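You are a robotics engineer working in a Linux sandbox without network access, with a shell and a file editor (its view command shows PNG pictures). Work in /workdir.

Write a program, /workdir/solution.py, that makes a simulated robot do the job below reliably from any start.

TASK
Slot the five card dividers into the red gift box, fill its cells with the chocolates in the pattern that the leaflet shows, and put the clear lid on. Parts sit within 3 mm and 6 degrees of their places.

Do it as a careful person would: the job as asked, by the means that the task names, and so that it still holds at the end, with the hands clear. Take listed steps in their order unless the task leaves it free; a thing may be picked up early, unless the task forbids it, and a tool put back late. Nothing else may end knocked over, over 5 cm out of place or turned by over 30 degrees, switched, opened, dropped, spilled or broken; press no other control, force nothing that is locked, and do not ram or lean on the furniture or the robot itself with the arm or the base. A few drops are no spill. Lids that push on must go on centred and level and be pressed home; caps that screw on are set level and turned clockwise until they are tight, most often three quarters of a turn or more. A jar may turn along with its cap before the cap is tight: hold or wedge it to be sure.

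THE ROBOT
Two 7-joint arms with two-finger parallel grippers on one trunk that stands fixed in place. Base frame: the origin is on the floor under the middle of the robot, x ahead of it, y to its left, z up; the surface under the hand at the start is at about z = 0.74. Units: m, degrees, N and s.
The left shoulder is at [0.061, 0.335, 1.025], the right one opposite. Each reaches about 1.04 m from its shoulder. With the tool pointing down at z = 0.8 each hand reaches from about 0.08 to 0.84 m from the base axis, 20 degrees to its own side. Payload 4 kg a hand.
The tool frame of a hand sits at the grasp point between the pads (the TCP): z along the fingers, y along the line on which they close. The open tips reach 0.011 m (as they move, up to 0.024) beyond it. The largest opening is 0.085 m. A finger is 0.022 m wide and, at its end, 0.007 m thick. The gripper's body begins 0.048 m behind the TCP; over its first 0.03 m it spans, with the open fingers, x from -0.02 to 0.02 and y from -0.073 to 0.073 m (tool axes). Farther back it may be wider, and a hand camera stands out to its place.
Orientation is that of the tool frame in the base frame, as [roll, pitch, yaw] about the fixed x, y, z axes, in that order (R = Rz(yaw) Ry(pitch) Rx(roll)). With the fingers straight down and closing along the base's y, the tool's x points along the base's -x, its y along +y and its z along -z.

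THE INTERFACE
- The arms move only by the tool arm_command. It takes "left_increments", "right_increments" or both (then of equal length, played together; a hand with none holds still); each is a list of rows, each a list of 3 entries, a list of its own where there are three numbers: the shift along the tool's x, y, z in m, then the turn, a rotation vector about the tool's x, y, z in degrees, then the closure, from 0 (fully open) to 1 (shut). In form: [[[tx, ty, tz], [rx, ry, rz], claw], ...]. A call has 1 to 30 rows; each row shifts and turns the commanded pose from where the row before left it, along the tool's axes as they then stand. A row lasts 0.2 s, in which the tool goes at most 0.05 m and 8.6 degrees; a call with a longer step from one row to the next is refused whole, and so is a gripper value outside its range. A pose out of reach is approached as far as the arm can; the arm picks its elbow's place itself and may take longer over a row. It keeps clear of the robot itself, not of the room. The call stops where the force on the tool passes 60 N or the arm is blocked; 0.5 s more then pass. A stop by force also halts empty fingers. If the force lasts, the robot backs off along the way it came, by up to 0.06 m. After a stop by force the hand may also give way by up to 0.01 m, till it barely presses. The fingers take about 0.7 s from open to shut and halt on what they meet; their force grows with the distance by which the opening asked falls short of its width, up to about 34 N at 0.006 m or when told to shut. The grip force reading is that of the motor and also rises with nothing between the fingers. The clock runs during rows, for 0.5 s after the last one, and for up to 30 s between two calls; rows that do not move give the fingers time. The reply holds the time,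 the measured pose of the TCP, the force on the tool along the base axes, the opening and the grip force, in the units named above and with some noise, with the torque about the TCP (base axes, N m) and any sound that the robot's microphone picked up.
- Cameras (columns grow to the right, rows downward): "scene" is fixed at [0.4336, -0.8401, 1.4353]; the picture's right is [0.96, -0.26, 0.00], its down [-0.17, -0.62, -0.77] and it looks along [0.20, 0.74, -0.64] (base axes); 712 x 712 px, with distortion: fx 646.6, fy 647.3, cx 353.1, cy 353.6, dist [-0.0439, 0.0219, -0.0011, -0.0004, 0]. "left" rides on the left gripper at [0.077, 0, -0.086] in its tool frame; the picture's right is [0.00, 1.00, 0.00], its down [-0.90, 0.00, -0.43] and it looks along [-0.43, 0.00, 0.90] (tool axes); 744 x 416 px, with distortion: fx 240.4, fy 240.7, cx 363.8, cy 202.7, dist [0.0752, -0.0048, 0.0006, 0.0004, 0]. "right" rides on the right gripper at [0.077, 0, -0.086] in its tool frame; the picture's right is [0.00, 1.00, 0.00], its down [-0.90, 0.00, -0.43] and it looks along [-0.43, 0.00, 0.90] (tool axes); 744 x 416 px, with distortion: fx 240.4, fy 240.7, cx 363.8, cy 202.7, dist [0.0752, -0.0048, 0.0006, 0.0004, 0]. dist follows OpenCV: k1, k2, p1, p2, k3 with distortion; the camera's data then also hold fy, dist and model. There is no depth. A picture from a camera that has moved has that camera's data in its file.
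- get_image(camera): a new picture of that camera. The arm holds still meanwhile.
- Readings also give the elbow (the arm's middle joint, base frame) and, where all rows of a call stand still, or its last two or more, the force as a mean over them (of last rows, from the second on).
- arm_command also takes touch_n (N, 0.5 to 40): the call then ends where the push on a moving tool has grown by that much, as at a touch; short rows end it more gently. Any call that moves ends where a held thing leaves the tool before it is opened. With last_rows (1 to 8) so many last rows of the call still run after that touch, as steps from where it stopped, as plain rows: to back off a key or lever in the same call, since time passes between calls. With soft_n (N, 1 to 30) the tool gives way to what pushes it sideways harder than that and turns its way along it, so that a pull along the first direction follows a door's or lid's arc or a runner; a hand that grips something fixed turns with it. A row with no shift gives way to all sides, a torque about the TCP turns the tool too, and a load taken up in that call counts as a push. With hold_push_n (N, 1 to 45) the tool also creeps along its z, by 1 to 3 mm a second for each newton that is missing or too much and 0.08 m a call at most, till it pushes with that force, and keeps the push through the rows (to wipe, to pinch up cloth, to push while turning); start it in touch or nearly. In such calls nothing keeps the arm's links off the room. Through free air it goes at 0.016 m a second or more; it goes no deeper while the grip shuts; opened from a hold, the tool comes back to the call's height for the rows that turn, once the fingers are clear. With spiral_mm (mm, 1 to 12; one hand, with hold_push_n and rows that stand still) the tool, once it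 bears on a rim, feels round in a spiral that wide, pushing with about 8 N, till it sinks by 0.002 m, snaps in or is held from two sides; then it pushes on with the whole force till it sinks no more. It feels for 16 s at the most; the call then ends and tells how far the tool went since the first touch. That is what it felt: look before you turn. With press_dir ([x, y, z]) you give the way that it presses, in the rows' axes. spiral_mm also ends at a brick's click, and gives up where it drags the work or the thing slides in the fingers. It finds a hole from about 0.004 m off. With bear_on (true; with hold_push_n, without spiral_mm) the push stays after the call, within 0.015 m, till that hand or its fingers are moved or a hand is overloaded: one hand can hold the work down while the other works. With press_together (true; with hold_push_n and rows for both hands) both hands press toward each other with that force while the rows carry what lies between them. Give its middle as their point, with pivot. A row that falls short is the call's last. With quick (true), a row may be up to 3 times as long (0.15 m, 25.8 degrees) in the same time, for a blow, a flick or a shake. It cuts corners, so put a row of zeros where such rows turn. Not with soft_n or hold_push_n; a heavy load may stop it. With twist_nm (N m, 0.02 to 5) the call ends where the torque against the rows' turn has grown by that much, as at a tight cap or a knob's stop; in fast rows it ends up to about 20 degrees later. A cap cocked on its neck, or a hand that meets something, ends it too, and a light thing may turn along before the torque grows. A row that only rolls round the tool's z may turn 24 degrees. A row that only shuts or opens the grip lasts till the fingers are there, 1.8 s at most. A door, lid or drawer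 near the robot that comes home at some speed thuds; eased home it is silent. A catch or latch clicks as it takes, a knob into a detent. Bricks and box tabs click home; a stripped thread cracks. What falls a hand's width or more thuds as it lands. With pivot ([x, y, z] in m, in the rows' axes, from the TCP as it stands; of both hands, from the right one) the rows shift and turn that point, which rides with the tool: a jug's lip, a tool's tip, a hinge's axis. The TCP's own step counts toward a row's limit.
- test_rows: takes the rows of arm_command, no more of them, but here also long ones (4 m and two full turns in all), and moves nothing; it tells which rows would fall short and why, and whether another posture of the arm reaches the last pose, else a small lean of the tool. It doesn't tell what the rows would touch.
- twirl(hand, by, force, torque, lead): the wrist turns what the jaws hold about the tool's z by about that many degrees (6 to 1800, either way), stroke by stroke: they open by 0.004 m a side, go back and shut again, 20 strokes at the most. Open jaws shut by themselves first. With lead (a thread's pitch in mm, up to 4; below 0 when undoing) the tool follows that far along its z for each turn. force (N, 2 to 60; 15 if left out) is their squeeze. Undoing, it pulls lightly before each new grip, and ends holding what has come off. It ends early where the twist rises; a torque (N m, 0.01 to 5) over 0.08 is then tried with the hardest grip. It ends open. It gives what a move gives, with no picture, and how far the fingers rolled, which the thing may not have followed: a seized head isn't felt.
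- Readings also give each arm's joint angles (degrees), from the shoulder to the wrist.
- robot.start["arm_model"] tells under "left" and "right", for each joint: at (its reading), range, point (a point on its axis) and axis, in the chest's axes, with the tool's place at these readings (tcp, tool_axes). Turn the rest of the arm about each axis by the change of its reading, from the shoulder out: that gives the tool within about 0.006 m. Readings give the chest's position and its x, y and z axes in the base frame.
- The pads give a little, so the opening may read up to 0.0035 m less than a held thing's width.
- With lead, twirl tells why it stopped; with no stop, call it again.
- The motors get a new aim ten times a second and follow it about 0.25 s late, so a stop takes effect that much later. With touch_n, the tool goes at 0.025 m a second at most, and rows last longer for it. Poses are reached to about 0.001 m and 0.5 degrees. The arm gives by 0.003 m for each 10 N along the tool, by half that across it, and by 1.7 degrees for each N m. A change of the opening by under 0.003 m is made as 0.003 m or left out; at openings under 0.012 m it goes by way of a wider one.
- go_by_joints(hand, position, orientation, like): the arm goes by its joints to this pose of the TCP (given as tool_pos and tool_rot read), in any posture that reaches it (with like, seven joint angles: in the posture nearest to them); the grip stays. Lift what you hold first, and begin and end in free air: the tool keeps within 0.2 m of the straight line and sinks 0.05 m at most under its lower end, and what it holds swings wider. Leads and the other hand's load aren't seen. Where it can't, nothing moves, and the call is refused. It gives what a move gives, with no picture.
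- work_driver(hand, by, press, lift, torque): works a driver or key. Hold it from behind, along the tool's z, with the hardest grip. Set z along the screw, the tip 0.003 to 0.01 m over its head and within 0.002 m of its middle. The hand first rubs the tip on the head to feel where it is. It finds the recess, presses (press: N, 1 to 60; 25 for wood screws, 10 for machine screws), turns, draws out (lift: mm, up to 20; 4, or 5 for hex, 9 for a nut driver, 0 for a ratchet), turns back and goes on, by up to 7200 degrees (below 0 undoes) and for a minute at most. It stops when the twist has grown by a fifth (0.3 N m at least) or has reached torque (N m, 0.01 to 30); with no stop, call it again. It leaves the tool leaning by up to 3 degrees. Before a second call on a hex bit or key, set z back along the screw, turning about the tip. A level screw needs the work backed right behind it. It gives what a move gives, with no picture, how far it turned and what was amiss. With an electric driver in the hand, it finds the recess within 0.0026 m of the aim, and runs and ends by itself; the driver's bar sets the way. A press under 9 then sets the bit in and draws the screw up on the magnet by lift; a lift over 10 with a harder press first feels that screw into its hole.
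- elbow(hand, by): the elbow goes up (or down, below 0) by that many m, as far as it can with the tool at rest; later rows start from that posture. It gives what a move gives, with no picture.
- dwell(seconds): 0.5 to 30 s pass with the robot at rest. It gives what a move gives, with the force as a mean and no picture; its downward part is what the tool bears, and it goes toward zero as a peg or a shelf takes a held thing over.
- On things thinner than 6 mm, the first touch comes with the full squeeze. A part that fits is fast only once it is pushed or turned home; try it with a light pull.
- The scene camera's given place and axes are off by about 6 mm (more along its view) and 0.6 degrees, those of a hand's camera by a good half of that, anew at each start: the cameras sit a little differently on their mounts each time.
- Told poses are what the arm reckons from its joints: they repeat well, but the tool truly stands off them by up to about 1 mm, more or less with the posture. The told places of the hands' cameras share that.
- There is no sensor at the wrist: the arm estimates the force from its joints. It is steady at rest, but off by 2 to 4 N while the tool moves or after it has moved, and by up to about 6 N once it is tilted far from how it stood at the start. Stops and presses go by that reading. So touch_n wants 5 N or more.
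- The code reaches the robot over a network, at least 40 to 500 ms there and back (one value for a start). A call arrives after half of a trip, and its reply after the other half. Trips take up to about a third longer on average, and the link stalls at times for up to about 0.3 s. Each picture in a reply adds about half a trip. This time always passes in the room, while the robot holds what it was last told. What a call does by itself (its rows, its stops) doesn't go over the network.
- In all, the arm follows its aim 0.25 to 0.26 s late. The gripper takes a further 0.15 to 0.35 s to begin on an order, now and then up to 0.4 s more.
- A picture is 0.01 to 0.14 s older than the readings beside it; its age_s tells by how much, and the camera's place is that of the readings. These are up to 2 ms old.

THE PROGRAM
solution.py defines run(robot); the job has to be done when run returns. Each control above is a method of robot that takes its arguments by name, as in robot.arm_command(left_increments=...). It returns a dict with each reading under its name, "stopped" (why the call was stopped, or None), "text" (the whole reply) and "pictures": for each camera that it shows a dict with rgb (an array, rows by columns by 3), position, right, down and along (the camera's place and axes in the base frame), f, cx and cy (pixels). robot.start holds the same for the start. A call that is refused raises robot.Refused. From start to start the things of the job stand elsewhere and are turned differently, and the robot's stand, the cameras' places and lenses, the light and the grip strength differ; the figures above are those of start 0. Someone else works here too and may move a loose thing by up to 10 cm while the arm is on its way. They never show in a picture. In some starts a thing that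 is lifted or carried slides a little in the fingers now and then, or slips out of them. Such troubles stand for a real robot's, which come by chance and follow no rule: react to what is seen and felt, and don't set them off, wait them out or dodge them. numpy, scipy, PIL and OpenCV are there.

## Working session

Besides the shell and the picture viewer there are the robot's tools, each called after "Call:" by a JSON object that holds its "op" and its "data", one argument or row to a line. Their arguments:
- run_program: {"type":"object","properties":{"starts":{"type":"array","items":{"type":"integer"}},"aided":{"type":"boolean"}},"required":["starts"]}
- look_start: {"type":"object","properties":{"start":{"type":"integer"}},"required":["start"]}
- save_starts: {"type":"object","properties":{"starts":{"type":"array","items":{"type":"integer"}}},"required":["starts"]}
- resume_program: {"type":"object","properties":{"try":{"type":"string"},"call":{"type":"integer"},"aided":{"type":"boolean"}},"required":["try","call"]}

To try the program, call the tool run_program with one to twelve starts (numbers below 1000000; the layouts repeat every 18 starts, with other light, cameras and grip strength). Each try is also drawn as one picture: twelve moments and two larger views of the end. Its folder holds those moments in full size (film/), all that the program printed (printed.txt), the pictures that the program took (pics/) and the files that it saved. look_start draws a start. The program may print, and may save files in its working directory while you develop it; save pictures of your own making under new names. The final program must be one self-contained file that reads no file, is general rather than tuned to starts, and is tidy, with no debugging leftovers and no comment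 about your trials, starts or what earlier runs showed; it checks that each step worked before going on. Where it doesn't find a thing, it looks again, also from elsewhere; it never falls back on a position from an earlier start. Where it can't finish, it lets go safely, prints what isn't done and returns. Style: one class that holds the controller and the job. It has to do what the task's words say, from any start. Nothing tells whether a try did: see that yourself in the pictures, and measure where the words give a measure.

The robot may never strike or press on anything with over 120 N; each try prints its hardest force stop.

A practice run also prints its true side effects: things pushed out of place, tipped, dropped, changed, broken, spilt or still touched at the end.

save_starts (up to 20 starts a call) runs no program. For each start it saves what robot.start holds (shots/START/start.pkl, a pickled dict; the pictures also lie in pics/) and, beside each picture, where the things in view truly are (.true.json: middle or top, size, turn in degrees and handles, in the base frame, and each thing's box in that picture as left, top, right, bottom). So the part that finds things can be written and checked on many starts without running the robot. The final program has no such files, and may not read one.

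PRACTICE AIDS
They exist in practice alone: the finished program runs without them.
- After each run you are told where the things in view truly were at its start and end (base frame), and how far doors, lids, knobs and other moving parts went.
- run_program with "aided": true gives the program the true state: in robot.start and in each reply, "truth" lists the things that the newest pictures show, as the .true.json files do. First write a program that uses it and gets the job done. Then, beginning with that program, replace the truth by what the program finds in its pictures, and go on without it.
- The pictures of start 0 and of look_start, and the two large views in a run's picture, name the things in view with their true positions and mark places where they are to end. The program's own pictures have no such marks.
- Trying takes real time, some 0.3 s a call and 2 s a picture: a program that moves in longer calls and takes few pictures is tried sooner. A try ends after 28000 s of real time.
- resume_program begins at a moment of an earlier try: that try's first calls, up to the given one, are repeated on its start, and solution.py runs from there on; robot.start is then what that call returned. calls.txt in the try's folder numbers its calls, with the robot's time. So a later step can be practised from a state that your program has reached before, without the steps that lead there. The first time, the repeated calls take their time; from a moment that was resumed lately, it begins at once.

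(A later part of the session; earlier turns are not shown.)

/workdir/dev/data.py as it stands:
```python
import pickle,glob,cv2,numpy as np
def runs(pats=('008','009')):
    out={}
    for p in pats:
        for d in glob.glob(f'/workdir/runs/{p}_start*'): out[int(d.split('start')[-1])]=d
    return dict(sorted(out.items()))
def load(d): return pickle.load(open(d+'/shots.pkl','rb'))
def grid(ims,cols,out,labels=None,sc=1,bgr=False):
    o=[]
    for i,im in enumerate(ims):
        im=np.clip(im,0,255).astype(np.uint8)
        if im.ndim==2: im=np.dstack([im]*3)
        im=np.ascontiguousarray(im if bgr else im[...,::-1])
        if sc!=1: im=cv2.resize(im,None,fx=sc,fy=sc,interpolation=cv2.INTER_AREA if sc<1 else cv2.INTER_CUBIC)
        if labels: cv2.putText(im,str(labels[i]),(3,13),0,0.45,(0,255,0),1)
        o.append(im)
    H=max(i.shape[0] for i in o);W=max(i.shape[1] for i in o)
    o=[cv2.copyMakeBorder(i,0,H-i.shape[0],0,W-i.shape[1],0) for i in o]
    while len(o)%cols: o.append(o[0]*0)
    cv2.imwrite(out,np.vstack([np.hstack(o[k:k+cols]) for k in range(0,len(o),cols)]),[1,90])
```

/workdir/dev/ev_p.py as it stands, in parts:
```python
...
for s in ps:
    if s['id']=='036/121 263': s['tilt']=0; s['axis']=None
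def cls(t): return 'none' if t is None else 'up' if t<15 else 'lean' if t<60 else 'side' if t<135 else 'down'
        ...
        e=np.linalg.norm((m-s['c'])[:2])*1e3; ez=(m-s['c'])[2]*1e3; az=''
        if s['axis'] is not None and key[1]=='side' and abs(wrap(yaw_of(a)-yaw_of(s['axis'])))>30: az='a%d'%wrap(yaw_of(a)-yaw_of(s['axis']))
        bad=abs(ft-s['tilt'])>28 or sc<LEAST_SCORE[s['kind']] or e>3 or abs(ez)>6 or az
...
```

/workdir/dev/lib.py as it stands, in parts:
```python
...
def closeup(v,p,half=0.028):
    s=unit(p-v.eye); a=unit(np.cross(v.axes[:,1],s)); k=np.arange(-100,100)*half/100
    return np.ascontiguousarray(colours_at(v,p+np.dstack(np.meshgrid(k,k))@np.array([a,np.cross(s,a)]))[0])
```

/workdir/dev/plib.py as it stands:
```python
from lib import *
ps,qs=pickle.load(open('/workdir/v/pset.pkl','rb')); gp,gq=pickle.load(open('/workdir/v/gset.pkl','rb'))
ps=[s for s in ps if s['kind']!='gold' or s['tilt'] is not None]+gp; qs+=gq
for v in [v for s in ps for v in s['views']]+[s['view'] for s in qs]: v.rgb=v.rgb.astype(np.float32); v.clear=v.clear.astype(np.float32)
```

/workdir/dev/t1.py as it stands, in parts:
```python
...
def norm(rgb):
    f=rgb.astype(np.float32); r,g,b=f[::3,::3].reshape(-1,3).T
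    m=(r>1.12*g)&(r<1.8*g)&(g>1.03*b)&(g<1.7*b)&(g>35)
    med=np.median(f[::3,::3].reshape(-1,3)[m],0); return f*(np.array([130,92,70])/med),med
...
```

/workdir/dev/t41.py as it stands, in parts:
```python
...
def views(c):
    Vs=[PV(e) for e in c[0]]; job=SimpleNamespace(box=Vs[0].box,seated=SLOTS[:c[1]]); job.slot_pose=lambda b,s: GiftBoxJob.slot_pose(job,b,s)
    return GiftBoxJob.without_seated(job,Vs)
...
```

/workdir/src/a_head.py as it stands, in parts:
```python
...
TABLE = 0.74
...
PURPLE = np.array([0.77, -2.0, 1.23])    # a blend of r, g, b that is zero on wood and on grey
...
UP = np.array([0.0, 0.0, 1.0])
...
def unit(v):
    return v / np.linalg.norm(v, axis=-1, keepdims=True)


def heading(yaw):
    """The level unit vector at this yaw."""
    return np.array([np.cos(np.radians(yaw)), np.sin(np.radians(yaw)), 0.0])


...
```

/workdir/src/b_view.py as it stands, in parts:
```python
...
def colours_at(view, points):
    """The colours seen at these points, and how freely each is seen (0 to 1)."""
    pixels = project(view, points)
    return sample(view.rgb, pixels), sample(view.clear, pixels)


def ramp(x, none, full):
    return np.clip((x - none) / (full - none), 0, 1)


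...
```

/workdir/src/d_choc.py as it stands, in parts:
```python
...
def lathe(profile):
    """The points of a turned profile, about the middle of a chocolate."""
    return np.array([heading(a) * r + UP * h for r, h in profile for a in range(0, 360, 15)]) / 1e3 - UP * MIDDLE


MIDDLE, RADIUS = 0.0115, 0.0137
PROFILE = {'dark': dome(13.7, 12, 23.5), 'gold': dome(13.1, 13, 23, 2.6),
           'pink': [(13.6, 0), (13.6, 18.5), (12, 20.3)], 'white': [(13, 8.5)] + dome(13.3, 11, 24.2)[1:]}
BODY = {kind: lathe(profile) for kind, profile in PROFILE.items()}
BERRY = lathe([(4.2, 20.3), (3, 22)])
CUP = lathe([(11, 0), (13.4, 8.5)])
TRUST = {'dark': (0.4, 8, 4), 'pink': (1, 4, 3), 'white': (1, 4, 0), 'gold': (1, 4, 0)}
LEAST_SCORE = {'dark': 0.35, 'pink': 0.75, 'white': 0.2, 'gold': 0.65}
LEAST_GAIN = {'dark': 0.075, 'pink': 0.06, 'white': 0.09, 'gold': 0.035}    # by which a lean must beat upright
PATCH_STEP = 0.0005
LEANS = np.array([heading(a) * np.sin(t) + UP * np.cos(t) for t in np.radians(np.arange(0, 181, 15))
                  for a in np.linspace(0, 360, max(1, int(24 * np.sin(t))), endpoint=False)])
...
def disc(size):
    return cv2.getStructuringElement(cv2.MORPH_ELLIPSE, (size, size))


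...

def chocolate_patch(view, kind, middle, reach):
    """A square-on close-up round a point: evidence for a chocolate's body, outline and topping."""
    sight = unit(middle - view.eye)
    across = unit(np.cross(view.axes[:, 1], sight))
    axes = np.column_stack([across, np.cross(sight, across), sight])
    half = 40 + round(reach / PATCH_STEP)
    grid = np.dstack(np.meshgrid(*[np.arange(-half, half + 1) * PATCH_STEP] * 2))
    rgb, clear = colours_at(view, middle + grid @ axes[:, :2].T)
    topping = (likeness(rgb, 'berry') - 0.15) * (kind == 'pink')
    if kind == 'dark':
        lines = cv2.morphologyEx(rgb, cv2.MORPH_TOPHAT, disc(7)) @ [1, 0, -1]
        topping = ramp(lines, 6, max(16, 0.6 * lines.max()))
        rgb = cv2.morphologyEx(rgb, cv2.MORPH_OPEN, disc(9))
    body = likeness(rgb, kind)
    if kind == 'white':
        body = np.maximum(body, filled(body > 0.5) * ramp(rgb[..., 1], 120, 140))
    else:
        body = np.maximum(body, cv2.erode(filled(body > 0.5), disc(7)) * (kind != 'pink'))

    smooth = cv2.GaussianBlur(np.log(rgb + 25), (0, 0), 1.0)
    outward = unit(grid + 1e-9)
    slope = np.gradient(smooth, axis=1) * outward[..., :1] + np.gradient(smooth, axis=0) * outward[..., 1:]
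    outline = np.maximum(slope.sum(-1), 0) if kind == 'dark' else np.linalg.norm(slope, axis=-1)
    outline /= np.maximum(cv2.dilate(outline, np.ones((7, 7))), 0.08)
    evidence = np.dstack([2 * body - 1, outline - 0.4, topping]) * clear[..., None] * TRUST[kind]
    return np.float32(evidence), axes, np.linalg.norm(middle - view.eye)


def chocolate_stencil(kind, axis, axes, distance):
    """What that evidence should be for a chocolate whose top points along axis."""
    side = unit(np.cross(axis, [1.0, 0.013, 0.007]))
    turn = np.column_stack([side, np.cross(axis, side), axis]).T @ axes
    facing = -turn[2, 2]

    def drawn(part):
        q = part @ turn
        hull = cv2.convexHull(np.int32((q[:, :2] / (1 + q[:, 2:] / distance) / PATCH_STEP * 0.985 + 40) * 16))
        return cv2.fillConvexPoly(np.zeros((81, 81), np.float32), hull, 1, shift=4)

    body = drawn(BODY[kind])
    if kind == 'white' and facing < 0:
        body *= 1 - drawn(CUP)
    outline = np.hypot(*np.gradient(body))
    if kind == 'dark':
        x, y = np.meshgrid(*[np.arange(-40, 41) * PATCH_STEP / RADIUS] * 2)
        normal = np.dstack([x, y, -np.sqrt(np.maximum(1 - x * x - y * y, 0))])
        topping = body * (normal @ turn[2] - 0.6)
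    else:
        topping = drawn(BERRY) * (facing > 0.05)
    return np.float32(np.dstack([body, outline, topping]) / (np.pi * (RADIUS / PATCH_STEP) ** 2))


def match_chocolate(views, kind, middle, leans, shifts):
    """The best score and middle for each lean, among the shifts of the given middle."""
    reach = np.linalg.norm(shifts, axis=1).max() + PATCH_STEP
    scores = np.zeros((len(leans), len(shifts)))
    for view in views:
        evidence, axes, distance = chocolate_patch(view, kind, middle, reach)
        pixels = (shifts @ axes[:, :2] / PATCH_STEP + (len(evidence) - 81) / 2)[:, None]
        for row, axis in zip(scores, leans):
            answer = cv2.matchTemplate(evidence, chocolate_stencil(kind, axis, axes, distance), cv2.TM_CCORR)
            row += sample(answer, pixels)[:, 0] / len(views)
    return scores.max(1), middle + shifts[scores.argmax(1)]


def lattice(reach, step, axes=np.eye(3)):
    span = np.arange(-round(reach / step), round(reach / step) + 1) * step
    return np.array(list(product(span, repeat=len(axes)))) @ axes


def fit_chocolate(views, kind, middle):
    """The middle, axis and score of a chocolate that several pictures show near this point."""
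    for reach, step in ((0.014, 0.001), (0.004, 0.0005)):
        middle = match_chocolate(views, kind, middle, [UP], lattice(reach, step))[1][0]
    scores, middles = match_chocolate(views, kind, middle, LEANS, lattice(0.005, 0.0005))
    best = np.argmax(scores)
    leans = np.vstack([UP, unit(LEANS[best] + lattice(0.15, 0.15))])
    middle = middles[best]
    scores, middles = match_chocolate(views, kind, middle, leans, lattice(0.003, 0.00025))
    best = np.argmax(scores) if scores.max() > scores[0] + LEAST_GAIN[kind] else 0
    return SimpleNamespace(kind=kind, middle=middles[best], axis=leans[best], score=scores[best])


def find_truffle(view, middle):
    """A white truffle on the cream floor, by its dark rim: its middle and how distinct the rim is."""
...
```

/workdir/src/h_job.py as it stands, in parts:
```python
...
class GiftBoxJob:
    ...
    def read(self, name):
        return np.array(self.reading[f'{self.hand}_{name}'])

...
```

```bash
cd /workdir/dev; cat lib.py | head -70; cat rep3.py; cat debug_tail.py; python - <<'E'
from plib import *
import collections
def cls(t): return 'none' if t is None else 'up' if t<15 else 'lean' if t<60 else 'side' if t<135 else 'down'
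print(collections.Counter((q['kind'],cls(q['tilt'])) for q in qs))
print(collections.Counter((q['kind'],cls(q['tilt'])) for q in ps))
print(qs[0].keys())
E
```

```text
import sys,glob; sys.path.insert(0,'/workdir/dev')
from data import *
exec(''.join(open(f).read() for f in sorted(glob.glob('/workdir/src/*.py'))))
def V(s,mount=np.zeros(6)):
    h=s['cam']; l=s['last']
    v=make_view(s,np.array(l[h+'_tool_pos']),Rotation.from_euler('xyz',l[h+'_tool_rot'],degrees=True).as_matrix(),l[h+'_opening'],mount); v.tag=s.get('tag'); v.truth=s.get('truth'); return v
def tbox(s):
    t=[t for t in s['truth'] if 'box' in t['name']]; return np.array([*t[0]['centre'][:2],0.74,t[0]['yaw']]) if t else None
def berr(b,t): return None if b is None else np.round([*(b[:3]-t[:3])*1e3,wrap(b[3]-t[3],180)],1)
np.set_printoptions(suppress=True,linewidth=200)
def LOGS(run):
    d=run if run.startswith('/') else '/workdir/runs/'+run
    L=pickle.load(open(d+'/log.pkl','rb'))
    for e in L: e['dir']=d
    for e,f in zip([e for e in L if e['kind']=='pic'][::-1],sorted([f for f in glob.glob(d+'/pics/*.png') if '/000_' not in f],key=lambda f:-int(f.split('/')[-1].split('_')[0]))): e['file']=f
    return L
def PV(e):
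    s=dict(e); s['rgb']=cv2.imread(e['file'])[...,::-1]
    v=V(s,np.zeros(6) if e['mount'] is None else e['mount']); h=e['cam']; l=e['last']
    v.tcp=np.array(l[h+'_tool_pos']); v.R=Rotation.from_euler('xyz',l[h+'_tool_rot'],degrees=True).as_matrix(); v.opening=l[h+'_opening']; v.n=e['n']; v.box=e['box']; return v
def PICS(run,tag=None): return [e for e in LOGS(run) if e['kind']=='pic' and (tag is None or e['tag']==tag)]
def PN(run,n): return PV([e for e in PICS(run) if e['n']>=n][0])
def show(run,ns,cols=3,sc=0.8,crop=None,mask=False):
    ims=[];lab=[]
    for n in ns:
        v=PN(run,n); im=v.rgb.copy()
        if mask: im[cv2.morphologyEx(v.clear,cv2.MORPH_GRADIENT,np.ones((2,2)))>0]=(0,255,255)
        ims.append(im if crop is None else im[crop[1]:crop[3],crop[0]:crop[2]]); lab.append('%d %s'%(v.n,v.tag))
    grid(ims,cols,'/workdir/v/a.jpg',lab,sc)

NOTES=[]
def note(*a): NOTES.append(a)
def cells(items,cols=6,sc=1.3,half=0.04):
    """Top-down close-ups of (run, n, cell index) with the fitted content."""
    ims=[];lab=[]
    for run,n,i in items:
        v=PN(run,n); b=fit_box(v,v.box); b=v.box if b is None else b; k=int(half/0.0004)
        g=np.dstack([*np.meshgrid(np.arange(-k,k)*0.0004,-np.arange(-k,k)*0.0004),np.full((2*k,2*k),MIDDLE)])+CELLS[i]
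        im=np.ascontiguousarray(colours_at(v,in_box(b,g))[0]); c=cell_content(v,in_box(b,CELLS[i])); cv2.drawMarker(im,(k,k),(0,255,0),cv2.MARKER_CROSS,8)
        if c: o=(c.middle-in_box(b,CELLS[i]))@turned(b[3])/0.0004; cv2.circle(im,(int(k+o[0]),int(k-o[1])),34,(0,255,255) if c.upright else (255,0,0),1)
        ims.append(im); lab.append('%s %d %s'%(run[9:],v.n,[round(float(x),2) for x in NOTES[-1] if not isinstance(x,str)]))
    grid(ims,cols,'/workdir/v/a.jpg',lab,sc)
def exams(run):
    """(kind, note args, two views) of each examine call."""
    P=[];out=[]
    for e in LOGS(run):
        if e['kind']=='pic' and e['tag']=='examine': P.append(e)
        if e['kind']=='note' and e['args'][0]=='examine': out.append((e['args'][1],e['args'],P[-2:]))
    return out
def closeup(v,p,half=0.028):
    s=unit(p-v.eye); a=unit(np.cross(v.axes[:,1],s)); k=np.arange(-100,100)*half/100
    return np.ascontiguousarray(colours_at(v,p+np.dstack(np.meshgrid(k,k))@np.array([a,np.cross(s,a)]))[0])
"""Drop tests of chocolates."""
from lib import *
import os
lim=int(os.environ.get('LIM',1400))
for run in sorted(sum([glob.glob('/workdir/runs/'+r+'*') for r in sys.argv[1:]],[])):
    print('==',run.split('/')[-1]); out=[]; box=None; last=None; on=False; seen={}
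    for e in LOGS(run):
        if e['kind']=='pic': box=e['box']
        if e['kind']=='arm': last=e['reading']
        if e['kind']=='pic': hand=e['cam']
        if e['kind']!='note': continue
        a=e['args']; k=a[0]
        if k=='STOPPED':
            p=(np.array(last[hand+'_tool_pos'])-box[:3])@turned(box[3])*1e3
            out.append('\n%d %s%s'%(e['n'],'DROP' if 'INJ' in a[1] else 'SLIP' if 'held' in a[1] else a[1][:110],np.round(p).astype(int).tolist()))
        if k=='cell':
            c='-' if a[3] is None else a[3][0][0]+('' if a[3][1] else '~')+('%.0f'%np.linalg.norm(a[4]) if np.linalg.norm(a[4])>2.4 else '')
            if c!=a[2][0] and (c!='-' or a[1] in seen): out.append('%d:c%d%s=%s'%(e['n'],a[1],a[2][0],c))
            seen[a[1]]=1
        if k=='examine' and (a[4][2]<0.99 or a[5]<LEAST_SCORE[a[1]]): out.append('ex%s(%.1f,%s)'%(a[1][0],a[4][2],'ok' if a[5]>LEAST_SCORE[a[1]] else 'no'))
        if k=='gripped' and not 21<a[1]<29: out.append('G%.0f'%a[1])
        if k=='touch' and a[1]>3: out.append('touch%.0f'%a[1])
        if k=='stage': out.append('stage')
        if k=='NOTFOUND': out.append('NOTFOUND')
        if k=='after' and a[1]=='lid': out.append('lid%s'%(None if a[2] is None else np.round([*a[2],a[4]]).astype(int).tolist()))
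        if k=='lying' and a[1]=='lid': out.append('ly%s'%(None if a[2] is None else int(a[2][2]-740)))
        if k=='FAILED': out.append('\n%d FAILED '%e['n']+a[1].splitlines()[-1])
    s=' '.join(out).replace(', ',','); print(s if len(s)<lim else s[:lim-100]+' ... '+s[-100:])


# ================================================================ development only
import pickle, time, traceback
LOG = []
class Tap:
    def __init__(s, robot):
        s.r = robot; s.start = robot.start; s.Refused = robot.Refused; s.n = 0; s.last = robot.start
    def slim(s, d): return {k: v for k, v in d.items() if k not in ('pictures', 'text', 'arm_model')}
    def inject(s, kw):
        import sys
        j = JOB[0]; key = j.hand + '_increments'; rows = kw[key]
        names = []; f = sys._getframe(1)
        while f: names.append(f.f_code.co_name); f = f.f_back
        if not INJECT or 'touch_n' in kw or not any(n in names for n in INJECT['within']) or not j.holds(float(j.read('opening'))): return None
        if not INJECT['width'][0] < j.read('opening') < INJECT['width'][1]: return None
        if not hasattr(s, 'rng'): s.rng = np.random.default_rng(int(abs(s.start['left_tool_pos'][0]) * 1e6)); s.fuse = {}
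        k = INJECT['key'](j)
        if k not in s.fuse: s.fuse[k] = s.rng.uniform(*INJECT['fuse']) if s.rng.random() < INJECT['p'] or k in INJECT.get('always', []) else 1e9
        for i, row in enumerate(rows):
            s.fuse[k] -= np.linalg.norm(row[0])
            if s.fuse[k] < 0:
                s.fuse[k] = 1e9; claw = row[2]; wide = max(0.0, min(claw - 0.2, 0.8))
                rows = rows[:max(i - 1, 0)] + [[a, b, wide] for a, b, _ in rows[max(i - 1, 0):i + 2]] + [[[0, 0, 0], [0, 0, 0], wide]] * 3 + [[[0, 0, 0], [0, 0, 0], claw]] * 4
                if len(rows) > 30: s.r.arm_command(**{key: rows[:-20]}); s.n += 1; rows = rows[-20:]
                r = dict(s.r.arm_command(**{key: rows})); r['stopped'] = 'INJECTED: the held thing left the tool'
                return r
    def arm_command(s, **kw):
        r = s.inject(kw) or s.r.arm_command(**kw); s.n += 1; s.last = r
        LOG.append(dict(n=s.n, kind='arm', opts={k: v for k, v in kw.items() if 'incr' not in k}, reading=s.slim(r)))
        if r['stopped'] and 'changed by as much' not in r['stopped']: note('STOPPED', r['stopped'][:200])
        for line in r['text'].splitlines():
            if 'sound' in line.lower() or 'heard' in line.lower() or 'short' in line.lower(): note('TEXT', line[:160])
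        return r
    def go_by_joints(s, **kw):
        try: r = s.r.go_by_joints(**kw)
        except s.Refused as e: note('REFUSED', str(e)[:300]); raise
        s.n += 1; s.last = r
        LOG.append(dict(n=s.n, kind='arm', opts=kw, reading=s.slim(r))); note('JOINTS', r['stopped'], np.array(r[kw['hand'] + '_joint angles']), r['t'])
        return r
    def get_image(s, camera):
        r = s.r.get_image(camera=camera); s.n += 1
        import sys
        f = sys._getframe(2)
        LOG.append(dict(n=s.n, kind='pic', cam=camera, tag=f.f_code.co_name, truth=r.get('truth'), last=s.slim(s.last), mount=JOB[0].mount.get(camera), box=None if JOB[0].box is None else JOB[0].box.copy(),
                        **{k: v for k, v in r['pictures'][camera].items() if k != 'rgb'}))
        return r
JOB = []
INJECT = None
def note(*a):
    np.set_printoptions(suppress=True, linewidth=200)
    f = lambda x: (np.round(x, 3 if np.abs(x).min() < 1 and np.abs(x).max() < 1.5 else 1).tolist() if isinstance(x, (np.ndarray, float)) else x)
    line = ' '.join(str(f(x)) for x in a); n = JOB[0].robot.n
    LOG.append(dict(n=n, kind='note', args=a, line=line))
    with open('notes.txt', 'a') as o: o.write('%d %s\n' % (n, line))
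def run(robot):
    JOB.append(GiftBoxJob(Tap(robot)))
    try:
        if RESUME: globals()['job'] = JOB[0]; exec(RESUME, globals())
        else: JOB[0].work()
    except Exception as e:
        note('FAILED', traceback.format_exc()); print('FAILED', repr(e))
    finally:
        note('END t=%.0f cpu=%.0f' % (JOB[0].reading['t'], time.process_time()))
        pickle.dump(LOG, open('log.pkl', 'wb'))
Counter({(None, 'none'): 94, ('dark', 'up'): 76, ('pink', 'up'): 68, ('white', 'up'): 64, ('gold', 'up'): 40, ('dark', 'side'): 16, ('dark', 'down'): 14, ('pink', 'down'): 12, ('gold', 'side'): 12, ('white', 'down'): 10, ('pink', 'side'): 9, ('gold', 'down'): 8, ('white', 'side'): 6, ('gold', 'lean'): 4})
Counter({('dark', 'up'): 84, ('pink', 'up'): 81, ('dark', 'none'): 44, ('white', 'up'): 43, ('gold', 'up'): 36, ('pink', 'none'): 26, ('dark', 'side'): 19, ('pink', 'side'): 14, ('pink', 'down'): 12, ('white', 'side'): 11, ('gold', 'side'): 10, ('dark', 'down'): 8, ('gold', 'down'): 6, ('white', 'down'): 5, ('dark', 'lean'): 4, ('white', 'none'): 4, ('gold', 'lean'): 2, ('pink', 'lean'): 1})
dict_keys(['id', 'kind', 'cell', 'yaw', 'c', 'tilt', 'view'])
```

```bash
cd /workdir/dev; cat > t70.py <<'E'
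from plib import *
def cls(t): return 'none' if t is None else 'up' if t<15 else 'lean' if t<60 else 'side' if t<135 else 'down'
ims=[];lab=[]
for k in ('dark','pink','white','gold'):
    for g,n in (('up',3),('side',5),('down',4)):
        J=[i for i,q in enumerate(qs) if q['kind']==k and (cls(q['tilt'])==g or g=='side' and cls(q['tilt'])=='lean')]
        for i in J[::max(1,len(J)//n)][:n]:
            q=qs[i]; ims.append(closeup(q['view'],q['cell']+UP*MIDDLE,0.026)); lab.append('%d t%d'%(i,q['tilt']))
J=[i for i,q in enumerate(qs) if q['kind'] is None]
for i in J[::8][:12]: q=qs[i]; ims.append(closeup(q['view'],q['cell']+UP*MIDDLE,0.026)); lab.append('%d'%i)
grid(ims,12,'/workdir/v/a.jpg',lab,0.7)
E
python t70.py
```

```text
(no output)
```

View /workdir/v/a.jpg

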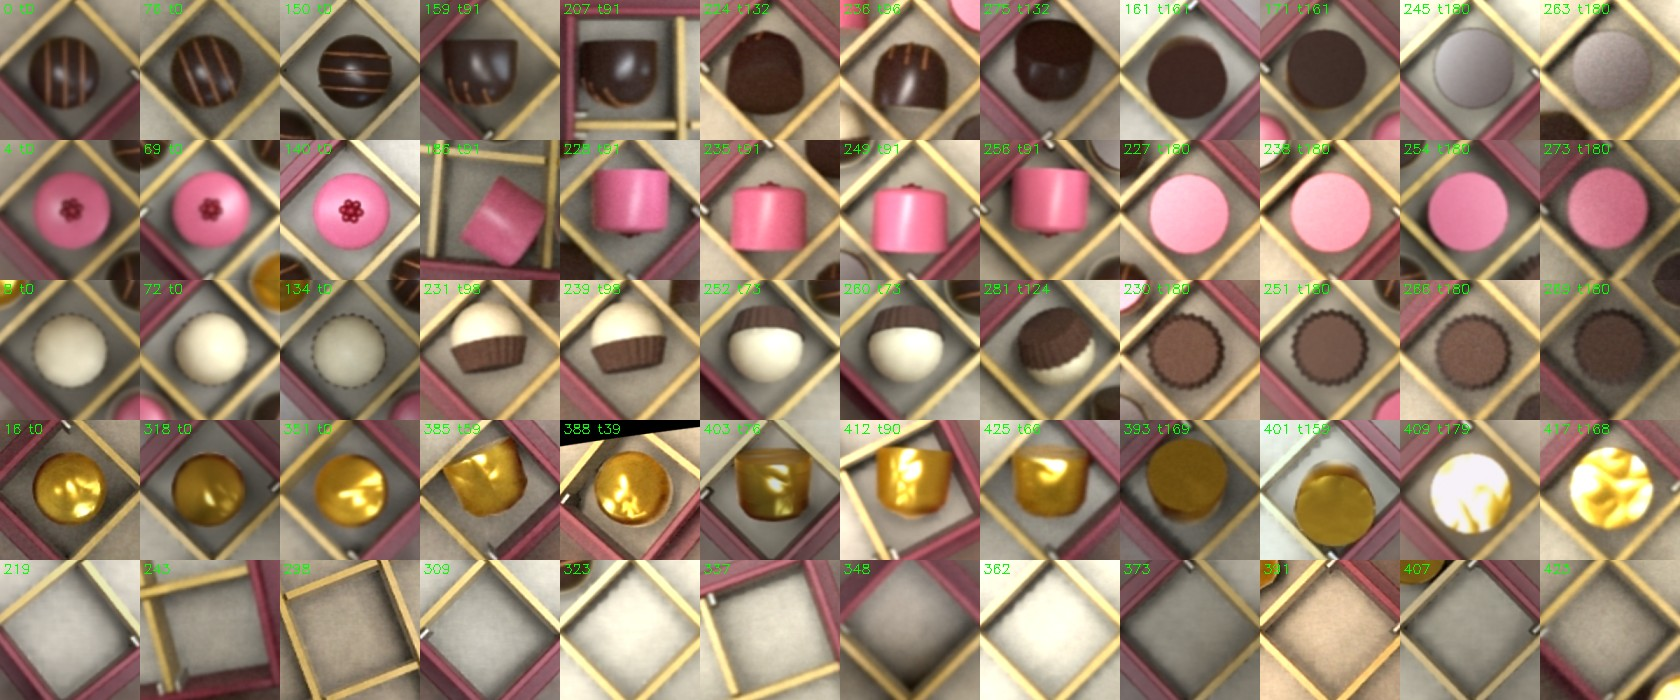

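```bash
cd /workdir/dev; cat > t71.py <<'E'
from plib import *
for s in ps:
    if s['id']=='036/121 263': s['tilt']=0
def cls(t): return 'none' if t is None else 'up' if t<15 else 'lean' if t<60 else 'side' if t<135 else 'down'
def patch(view,middle):
    g=np.dstack(np.meshgrid(*[np.arange(-36,37)*PATCH_STEP]*2)); away=np.linalg.norm(g,axis=-1)
    return colours_at(view,middle+g@np.eye(3)[:2])[0],away,g
def feat(view,kind,middle):
    rgb,away,g=patch(view,middle+UP*0.009)
    L=np.log(rgb+10)
    if kind=='dark':
        lines=cv2.morphologyEx(rgb,cv2.MORPH_TOPHAT,disc(7))@[1,0,-1]
        q=[np.percentile(lines[(away<0.009)&(g@heading(a)[:2]>0.001)],90) for a in range(0,360,45)]
        return min(q),
    if kind=='pink':
        w=L[...,0]-L[...,1]; return (np.median(L[...,1][abs(away-0.008)<0.002])-np.median(L[...,1][away<0.0035])),
    if kind=='white':
        l=L.mean(-1)[away<0.0095]; r,gg,b=np.median(rgb[away<0.009],0)+3
        return np.median(l)-np.percentile(l,3), np.log(r/gg), np.log(r/gg)+1.26*np.log(b/gg)
    if kind=='gold':
        return np.mean(rgb[...,2][away<0.011]>150), np.mean(rgb[...,1][away<0.011]>220)
for name,S in (('cell',qs),('table',ps)):
  for k in ('dark','pink','white','gold'):
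    for g in ('up','lean','side','down'):
        F=[]
        for s in S:
            if s['kind']==k and cls(s['tilt'])==g:
                v=s['view'] if name=='cell' else s['views'][0]
                if k=='white' and name=='cell': m=find_truffle(v,s['cell']+UP*MIDDLE)[0]
                else: m=match_chocolate([v],k,s['cell']+UP*MIDDLE if name=='cell' else s['c'],[UP],lattice(0.009,0.0005,np.eye(3)[:2]))[1][0]
                F.append(feat(v,k,m))
        if F:
            F=np.array(F); print(name,k,g,len(F),*[np.round(np.percentile(f,[0,5,50,95,100]),2) for f in F.T])
E
python t71.py
```

```text
cell dark up 76 [ 1.37 12.08 19.56 27.55 29.11]
cell dark side 16 [0.22 0.23 0.8  1.62 1.71]
cell dark down 14 [0.42 0.43 0.65 1.78 1.88]
cell pink up 68 [0.72 0.82 0.91 1.12 1.19]
cell pink side 9 [-0.32 -0.3  -0.15 -0.12 -0.11]
cell pink down 12 [-0.02 -0.02 -0.    0.01  0.02]
cell white up 64 [0.11 0.14 0.22 0.32 0.35] [-0.03  0.01  0.04  0.06  0.07] [-0.2  -0.19 -0.15 -0.13 -0.11]
cell white side 6 [0.23 0.23 0.99 1.09 1.1 ] [0.02 0.02 0.09 0.32 0.32] [-0.17 -0.16 -0.15  0.04  0.04]
cell white down 10 [0.03 0.04 0.06 0.14 0.14] [0.25 0.26 0.31 0.34 0.35] [0.05 0.05 0.07 0.08 0.08]
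cell gold up 40 [0.   0.01 0.03 0.07 0.08] [0.   0.01 0.08 0.14 0.17]
cell gold lean 4 [0.03 0.03 0.04 0.07 0.08] [0.05 0.05 0.09 0.17 0.17]
cell gold side 12 [0.01 0.01 0.07 0.16 0.17] [0.   0.   0.12 0.31 0.31]
cell gold down 8 [0.   0.   0.14 0.77 0.84] [0.   0.   0.27 0.87 0.94]
table dark up 84 [ 7.08 11.7  20.02 27.95 32.79]
table dark lean 4 [10.   10.83 15.94 19.   19.47]
table dark side 19 [0.   0.01 0.58 1.48 1.51]
table dark down 8 [0.2  0.23 0.48 1.24 1.58]
table pink up 81 [0.64 0.76 0.87 1.14 1.21]
table pink lean 1 [0.24 0.24 0.24 0.24 0.24]
table pink side 14 [-0.3  -0.29 -0.21 -0.13 -0.12]
table pink down 12 [-0.02 -0.02 -0.    0.03  0.05]
table white up 43 [0.09 0.1  0.16 0.26 0.3 ] [-0.05 -0.01  0.04  0.07  0.12] [-0.2  -0.19 -0.16 -0.13 -0.1 ]
table white side 11 [0.25 0.54 1.12 1.25 1.29] [0.03 0.03 0.06 0.17 0.28] [-0.18 -0.17 -0.14 -0.03  0.06]
table white down 5 [0.03 0.04 0.05 0.07 0.08] [0.25 0.25 0.28 0.32 0.33] [0.04 0.04 0.06 0.09 0.09]
table gold up 37 [0.01 0.01 0.04 0.12 0.16] [0.   0.   0.08 0.2  0.32]
table gold lean 1 [0.03 0.03 0.03 0.03 0.03] [0.1 0.1 0.1 0.1 0.1]
table gold side 10 [0.05 0.06 0.09 0.22 0.23] [0.07 0.07 0.15 0.23 0.25]
table gold down 6 [0.   0.   0.   0.36 0.47] [0.   0.   0.01 0.72 0.85]
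```

```bash
cd /workdir; cp -r src src_bak6; python - <<'E'
import re
p='src/d_choc.py'; s=open(p).read()
s=s.replace('''def fit_chocolate(views, kind, middle):
    """The middle, axis and score of a chocolate that several pictures show near this point."""
    for reach, step in ((0.014, 0.001), (0.004, 0.0005)):
        middle = match_chocolate(views, kind, middle, [UP], lattice(reach, step))[1][0]
    scores, middles = match_chocolate(views, kind, middle, LEANS, lattice(0.005, 0.0005))
    best = np.argmax(scores)
    leans = np.vstack([UP, unit(LEANS[best] + lattice(0.15, 0.15))])
    middle = middles[best]
    scores, middles = match_chocolate(views, kind, middle, leans, lattice(0.003, 0.00025))
    best = np.argmax(scores) if scores.max() > scores[0] + LEAST_GAIN[kind] else 0
''','''def shows_top(view, kind, middle):
    """Whether a picture from above shows the top of an upright chocolate of this kind."""
    grid = np.dstack(np.meshgrid(*[np.arange(-24, 25) * PATCH_STEP] * 2))
    away = np.linalg.norm(grid, axis=-1)
    rgb = colours_at(view, middle + 0.009 * UP + grid @ np.eye(3)[:2])[0]
    light, inner = np.log(rgb + 10), away < 0.0093
    if kind == 'dark':    # stripes on every side of the middle
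        halves = [inner & (grid @ heading(a)[:2] > 0.001) for a in range(0, 360, 45)]
        return min(np.percentile(stripes(rgb)[half], 90) for half in halves) > 4
    if kind == 'pink':    # a berry in the middle
        return np.median(light[abs(away - 0.008) < 0.002, 1]) - np.median(light[away < 0.0035, 1]) > 0.45
    if kind == 'white':    # cream all over, with none of its brown cup
        even = np.median(light[inner, 1]) - np.percentile(light[inner, 1], 3) < 0.6
        return even and np.median(rgb[inner] @ PURPLE / rgb[inner, 1]) < -0.05
    return np.mean(rgb[inner, 1] > 220) < 0.55    # only the flat foot of the foil glares all over


def fit_chocolate(views, kind, middle):
    """The middle, axis and score of a chocolate that several pictures show near this point."""
    for reach, step in ((0.014, 0.001), (0.004, 0.0005)):
        middle = match_chocolate(views, kind, middle, [UP], lattice(reach, step))[1][0]
    top = shows_top(views[0], kind, middle)
    leans = LEANS if top else LEANS[LEANS[:, 2] < 0.9]
    scores, middles = match_chocolate(views, kind, middle, leans, lattice(0.005 if top else 0.012, 0.0005))
    best = np.argmax(scores)
    leans = np.vstack([UP, unit(leans[best] + lattice(0.15, 0.15))])
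    scores, middles = match_chocolate(views, kind, middles[best], leans, lattice(0.003, 0.00025))
    best = 0 if top and scores.max() < scores[0] + LEAST_GAIN[kind] else 1 + np.argmax(scores[1:])
''')
s=s.replace('''def chocolate_patch(''','''def stripes(rgb):
    """How much each pixel is part of a thin orange line."""
    return cv2.morphologyEx(rgb, cv2.MORPH_TOPHAT, disc(7)) @ [1, 0, -1]


def chocolate_patch(''')
s=s.replace("lines = cv2.morphologyEx(rgb, cv2.MORPH_TOPHAT, disc(7)) @ [1, 0, -1]\n        topping","lines = stripes(rgb)\n        topping")
open(p,'w').write(s)
E
cd dev; python ev_p.py dark,pink,white,gold 20
```

```text
multiprocessing.pool.RemoteTraceback: 
"""
Traceback (most recent call last):
  File "/workdir/dev/ev_p.py", line 8, in one
    s=ps[i]; NOTES.clear(); c=fit_chocolate(s['views'],s['kind'],s['start']); return c.middle,c.axis,c.score,list(NOTES)
                              ~~~~~~~~~~~~~^^^^^^^^^^^^^^^^^^^^^^^^^^^^^^^^^
  File "<string>", line 490, in fit_chocolate
  File "<string>", line 458, in match_chocolate
  File "<string>", line 140, in sample
cv2.error: OpenCV(4.12.0) /io/opencv/modules/imgproc/src/imgwarp.cpp:1713: error: (-215:Assertion failed) dst.cols < SHRT_MAX && dst.rows < SHRT_MAX && src.cols < SHRT_MAX && src.rows < SHRT_MAX in function 'remap'

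"""

The above exception was the direct cause of the following exception:

Traceback (most recent call last):
  File "/workdir/dev/ev_p.py", line 16, in <module>
    with mp.Pool(2) as P: R=P.map(one,I,1)
                            ~~~~~^^^^^^^^^
cv2.error: OpenCV(4.12.0) /io/opencv/modules/imgproc/src/imgwarp.cpp:1713: error: (-215:Assertion failed) dst.cols < SHRT_MAX && dst.rows < SHRT_MAX && src.cols < SHRT_MAX && src.rows < SHRT_MAX in function 'remap'
```

```bash
cd /workdir; grep -n "lattice(0.005 if top" src/d_choc.py; sed -i 's/lattice(0.005 if top else 0.012, 0.0005))/lattice(0.005, 0.0005) * (1 if top else 2.4))/' src/d_choc.py; cd dev; python ev_p.py dark,pink,white,gold 20
```

```text
167:    scores, middles = match_chocolate(views, kind, middle, leans, lattice(0.005 if top else 0.012, 0.0005))
206s

 dark up: 0.61 0.70 0.74 0.76 0.59 0.69 0.63 0.61 0.54 0.61 0.70 0.72 0.61 0.67 0.61 0.51 0.61 0.58 0.55 0.66 
 dark lean: [#2 t30 f0  s0.51 e1 z-1] [#189 t33 f0  s0.49 e2 z-2] [#215 t30 f0  s0.58 e1 z-2] [#321 t33 f0  s0.51 e2 z0] 
 dark side: 0.56 0.56 [#175 t91 f28  s0.63 e2 z3] [#218 t91 f46  s0.52 e1 z-2] [#241 t91 f54  s0.65 e1 z2] 0.66 0.64 0.65 0.66 [#286 t91 f45  s0.62 e1 z2] 0.66 0.57 [#319 t133 f130 a-171 s0.68 e0 z3] [#322 t133 f154 a-46 s0.66 e6 z-2] 0.58 0.64 [#342 t133 f128 a-142 s0.73 e1 z2] 0.67 0.68 
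 dark down: [#176 t162 f145  s0.47 e5 z-16] 0.75 0.76 [#188 t161 f180  s0.48 e5 z2] [#270 t180 f141  s0.28 e3 z1] [#297 t180 f17  s0.13 e3 z8] [#325 t180 f163  s0.25 e2 z1] [#348 t180 f105  s0.06 e9 z-10] 
 dark none: -0.60 -0.54 -0.59 -0.09 -0.60 -0.35 -0.25 0.33 0.20 -0.55 -0.45 -0.22 -0.37 -0.54 -0.33 -0.05 -0.40 0.79 -0.12 0.79 
 pink up: 1.24 1.16 1.40 1.19 1.36 1.27 1.38 1.30 1.36 1.13 1.13 1.33 1.25 1.28 1.28 1.19 1.27 1.37 1.21 1.25 
 pink lean: 1.39 
 pink side: 1.24 1.11 1.21 1.31 1.29 1.30 1.31 [#308 t91 f90 a178 s1.22 e1 z3] 1.31 [#327 t92 f102 a-172 s1.32 e3 z2] 1.23 1.34 1.21 1.27 
 pink down: 0.87 1.24 1.23 1.23 1.25 1.30 1.33 1.38 1.39 1.38 1.40 1.35 
 pink none: 0.94 0.05 0.28 -1.00 -1.16 -0.01 0.39 0.33 -0.89 0.29 -0.37 0.99 0.86 0.80 1.04 0.84 0.90 1.19 1.25 1.24 
 white up: 0.98 0.94 0.96 0.87 0.95 0.92 1.02 1.01 1.04 1.00 0.95 0.90 0.96 0.83 0.91 0.91 0.98 0.92 0.99 0.84 
 white side: 0.67 0.36 0.44 0.44 0.42 0.83 0.39 0.66 0.48 0.65 0.44 
 white down: [#282 t180 f164  s0.02 e1 z5] [#314 t180 f162  s0.02 e2 z4] [#337 t180 f162  s0.02 e2 z5] [#339 t153 f145  s0.05 e0 z1] [#357 t153 f150  s0.13 e1 z3] 
 white none: 0.79 0.70 0.94 0.97 
 gold up: 1.06 0.98 0.99 1.03 1.01 1.01 1.06 1.04 0.98 1.05 0.98 1.00 0.92 1.04 0.97 1.01 1.01 1.05 0.91 0.99 
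 gold lean: [#385 t59 f90  s1.10 e0 z-0] 
 gold side: 1.02 0.99 1.09 1.07 1.06 0.97 1.06 1.08 1.08 [#409 t60 f90  s1.08 e0 z3] 
 gold down: 1.22 [#389 t169 f13  s1.04 e0 z9] 1.21 0.90 [#404 t168 f14  s1.05 e1 z12] 1.21 
```

```bash
cd /workdir/dev; cat > t72.py <<'E'
from plib import *
ims=[];lab=[]
for i in map(int,sys.argv[1].split(',')):
    s=ps[i]
    for v in s['views']: ims.append(closeup(v,s['c'] if s['c'] is not None else s['start'],0.026)); lab.append('%d t%s'%(i,s['tilt'] and int(s['tilt'])))
grid(ims,12,'/workdir/v/a.jpg',lab,0.7)
E
python t72.py 175,218,241,286,319,322,342,176,188,270,297,325,348,389,404,282,339,308,327,2
```

```text
(no output)
```

View /workdir/v/a.jpg

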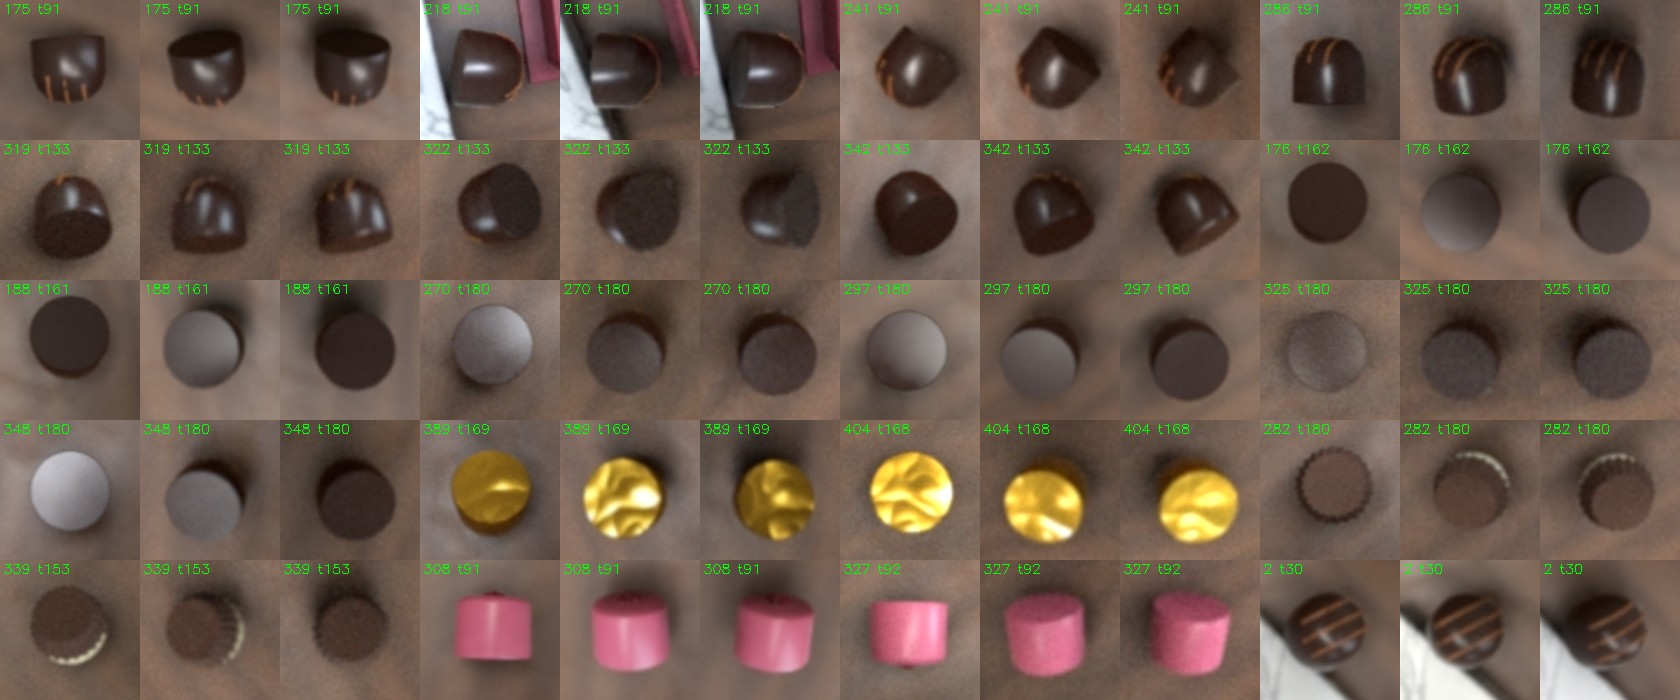

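```bash
cd /workdir; python - <<'E'
p='src/d_choc.py'; s=open(p).read()
s=s.replace('''CUP = lathe([(11, 0), (13.4, 8.5)])
TRUST = {'dark': (0.4, 8, 4), 'pink': (1, 4, 3), 'white': (1, 4, 0), 'gold': (1, 4, 0)}''','''FOOT = {kind: lathe([(11, 0), (13.4, 8.5)] if kind == 'white' else PROFILE[kind][:1]) for kind in PROFILE}
TRUST = {'dark': (0.4, 8, 4, 14), 'pink': (1, 4, 3, 0), 'white': (1, 4, 0, 10), 'gold': (1, 4, 0, 4)}''')
s=s.replace('''        topping = ramp(lines, 6, max(16, 0.6 * lines.max()))
''','''        topping = ramp(lines, 6, max(16, 0.6 * lines.max())) - 0.06
''')
s=s.replace('''    outline = np.maximum(slope.sum(-1), 0) if kind == 'dark' else np.linalg.norm(slope, axis=-1)
    outline /= np.maximum(cv2.dilate(outline, np.ones((7, 7))), 0.08)
    evidence = np.dstack([2 * body - 1, outline - 0.4, topping]) * clear[..., None] * TRUST[kind]
''','''    edge, rise = (ridge / np.maximum(cv2.dilate(ridge, np.ones((7, 7))), 0.08) - 0.4
                  for ridge in (np.linalg.norm(slope, axis=-1), np.maximum(slope.sum(-1), 0)))
    evidence = np.dstack([2 * body - 1, rise if kind == 'dark' else edge, topping, edge]) * clear[..., None] * TRUST[kind]
''')
s=s.replace('''    body = drawn(BODY[kind])
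    if kind == 'white' and facing < 0:
        body *= 1 - drawn(CUP)
    outline = np.hypot(*np.gradient(body))
''','''    body, foot = drawn(BODY[kind]), drawn(FOOT[kind]) * (facing < (0 if kind == 'white' else -0.75))
    if kind == 'white':
        body *= 1 - foot
    outline, rim = np.hypot(*np.gradient(body)), np.hypot(*np.gradient(foot))
''')
s=s.replace('''        topping = body * (normal @ turn[2] - 0.6)
''','''        topping = body * (ramp(normal @ turn[2], 0.3, 0.6) - 0.5)
        body, outline = body * (1 - foot), outline * (rim == 0)    # its foot may glare
''')
s=s.replace("np.dstack([body, outline, topping]) /","np.dstack([body, outline, topping, rim]) /")
open(p,'w').write(s)
E
cd dev; sed -i "s/if s\['axis'\] is not None and key\[1\]=='side' and abs(wrap(yaw_of(a)-yaw_of(s\['axis'\])))>30/if i not in (308,327,319,342) and s['axis'] is not None and key[1]=='side' and abs(wrap(yaw_of(a)-yaw_of(s['axis'])))>30/" ev_p.py; python ev_p.py dark,white,gold 20
```

```text
150s

 dark up: 0.68 0.77 0.84 0.88 0.67 0.76 0.72 0.69 0.64 0.75 0.76 0.79 0.63 0.76 0.69 0.58 0.71 0.63 0.62 0.74 
 dark lean: [#2 t30 f0  s0.54 e1 z-2] [#189 t33 f0  s0.57 e2 z-1] [#215 t30 f0  s0.69 e1 z-2] [#321 t33 f0  s0.58 e2 z0] 
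 dark side: [#151 t91 f126  s0.61 e2 z-1] 0.69 0.79 [#218 t91 f122  s0.64 e3 z2] 0.77 0.78 0.75 0.77 0.77 0.72 0.79 0.70 0.81 [#322 t133 f136 a-47 s0.76 e6 z-1] 0.69 0.78 0.85 0.79 0.80 
 dark down: [#176 t162 f136  s0.60 e5 z-15] [#177 t162 f109  s0.75 e4 z6] [#178 t162 f108  s0.77 e5 z5] [#188 t161 f171  s0.61 e4 z1] 0.59 0.57 0.52 0.62 
 dark none: -0.29 -0.27 -0.29 0.64 -0.27 -0.12 -0.06 0.43 0.31 -0.13 -0.05 0.03 0.05 -0.22 0.00 0.15 0.00 0.88 -0.01 0.91 
 white up: 0.98 0.94 0.96 0.87 0.95 0.92 1.02 1.01 1.04 1.00 0.95 0.90 0.96 0.83 0.91 0.91 0.98 0.92 0.99 0.84 
 white side: 0.70 0.47 0.54 0.65 0.57 0.83 0.48 0.71 0.62 0.73 0.63 
 white down: 0.25 0.21 0.26 0.26 0.42 
 white none: 0.79 0.70 0.94 0.97 
 gold up: [#14 t0 f180  s1.19 e1 z-7] 0.98 0.99 [#95 t0 f180  s1.16 e0 z-6] [#360 t0 f180  s1.16 e0 z-6] [#361 t0 f180  s1.15 e0 z-7] [#362 t0 f180  s1.19 e0 z-6] [#363 t0 f180  s1.16 e0 z-7] 0.98 1.05 [#366 t0 f180  s1.12 e0 z-7] [#367 t0 f180  s1.16 e0 z-6] 0.92 1.04 0.97 [#371 t0 f180  s1.16 e0 z-7] 1.01 1.05 0.91 0.99 
 gold lean: [#385 t59 f90  s1.10 e0 z-0] 
 gold side: 1.02 0.99 1.09 1.07 1.06 0.97 1.06 1.08 1.08 [#409 t60 f90  s1.08 e0 z3] 
 gold down: 1.26 1.20 1.26 0.96 [#404 t168 f14  s1.05 e1 z12] 1.30 
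```

```bash
cd /workdir; python - <<'E'
p='src/d_choc.py'; s=open(p).read()
s=s.replace("'white': (1, 4, 0, 10), 'gold': (1, 4, 0, 4)}","'white': (1, 4, 0, 13), 'gold': (1, 4, 0, 0)}")
s=s.replace("body * (1 - foot), outline * (rim == 0)","body * (1 - foot / 2), outline * (rim == 0)")
s=s.replace('''    scores = np.zeros((len(leans), len(shifts)))
''','''    scores = np.tile(-np.float64((middle + shifts)[:, 2] < TABLE + 0.008), (len(leans), 1))
''')
s=s.replace("> 220) < 0.55","> 220) < 0.42")
open(p,'w').write(s)
E
cd dev; python ev_p.py dark,white,gold 20;  cat > t73.py <<'E'
from plib import *
def cls(t): return 'none' if t is None else 'up' if t<15 else 'lean' if t<60 else 'side' if t<135 else 'down'
def gl(view,middle):
    grid = np.dstack(np.meshgrid(*[np.arange(-24, 25) * PATCH_STEP] * 2)); away = np.linalg.norm(grid, axis=-1)
    rgb = colours_at(view, middle + 0.009 * UP + grid @ np.eye(3)[:2])[0]; return np.mean(rgb[away<0.0093,1]>220)
for g in ('up','down'):
    print(g,[np.round([gl(v,s['c']) for v in s['views']],2).tolist() for s in ps if s['kind']=='gold' and cls(s['tilt'])==g])
E
python t73.py
```

```text
156s

 dark up: 0.68 0.77 0.84 0.88 0.67 0.76 0.72 0.69 0.64 0.75 0.76 0.79 0.63 0.76 0.69 0.58 0.71 0.63 0.62 0.74 
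 dark lean: [#2 t30 f0  s0.54 e1 z-2] [#189 t33 f0  s0.57 e2 z-1] [#215 t30 f0  s0.69 e1 z-2] [#321 t33 f0  s0.58 e2 z0] 
 dark side: [#151 t91 f126  s0.61 e2 z-1] 0.69 0.79 [#218 t91 f122  s0.64 e3 z2] 0.77 0.78 0.75 0.77 0.77 0.72 0.79 0.80 0.81 [#322 t133 f132 a113 s0.83 e2 z2] 0.69 0.82 0.85 0.79 0.80 
 dark down: [#176 t162 f135  s0.56 e6 z-4] [#177 t162 f109  s0.75 e4 z6] 0.87 [#188 t161 f168  s0.67 e3 z1] 0.63 0.55 0.53 0.57 
 dark none: -0.45 -0.46 -0.49 0.34 -0.50 -0.25 -0.10 0.43 0.31 -0.34 -0.31 -0.11 -0.12 -0.46 -0.22 0.13 -0.22 0.88 -0.01 0.91 
 white up: 0.98 0.94 0.96 0.87 0.95 0.92 1.02 1.01 1.04 1.00 0.95 0.90 0.96 0.83 0.91 0.91 0.98 0.92 0.99 0.84 
 white side: 0.71 0.51 0.57 0.72 0.61 0.83 0.52 0.72 0.68 0.76 0.68 
 white down: 0.32 0.27 0.33 0.33 0.51 
 white none: 0.79 0.70 0.94 0.97 
 gold up: 1.06 0.98 0.99 1.03 1.01 1.01 1.06 1.04 0.98 1.05 0.98 1.00 0.92 1.04 0.97 1.01 1.01 1.05 0.91 0.99 
 gold lean: [#385 t59 f90  s1.10 e0 z-0] 
 gold side: 1.02 0.99 1.09 1.07 1.06 0.97 1.06 1.08 1.08 [#409 t60 f90  s1.08 e0 z3] 
 gold down: 1.22 [#389 t169 f13  s1.04 e0 z9] 1.21 0.90 [#404 t168 f14  s1.05 e1 z12] 1.21 
up [[0.16, 0.03, 0.19], [0.12, 0.07, 0.18], [0.25, 0.22, 0.28], [0.12, 0.04, 0.06], [0.08, 0.0, 0.03], [0.05, 0.02, 0.07], [0.18, 0.05, 0.21], [0.08, 0.17, 0.08], [0.12, 0.07, 0.18], [0.22, 0.18, 0.15], [0.0, 0.0, 0.0], [0.0, 0.0, 0.01], [0.0, 0.0, 0.05], [0.02, 0.02, 0.0], [0.1, 0.14, 0.13], [0.1, 0.05, 0.12], [0.06, 0.12, 0.14], [0.08, 0.05, 0.2], [0.14, 0.19, 0.2], [0.19, 0.16, 0.24], [0.16, 0.09, 0.19], [0.11, 0.04, 0.06], [0.05, 0.09, 0.08], [0.06, 0.03, 0.06], [0.05, 0.08, 0.05], [0.09, 0.1, 0.04], [0.04, 0.03, 0.06], [0.04, 0.07, 0.06], [0.13, 0.17, 0.11], [0.07, 0.04, 0.06], [0.04, 0.04, 0.0], [0.07, 0.21, 0.05], [0.18, 0.21, 0.08], [0.04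, 0.18, 0.05], [0.21, 0.21, 0.06], [0.39, 0.38, 0.38]]
down [[0.0, 0.01, 0.02], [0.01, 0.24, 0.02], [0.0, 0.0, 0.0], [0.83, 0.08, 0.0], [0.28, 0.12, 0.31], [0.0, 0.0, 0.0]]
```

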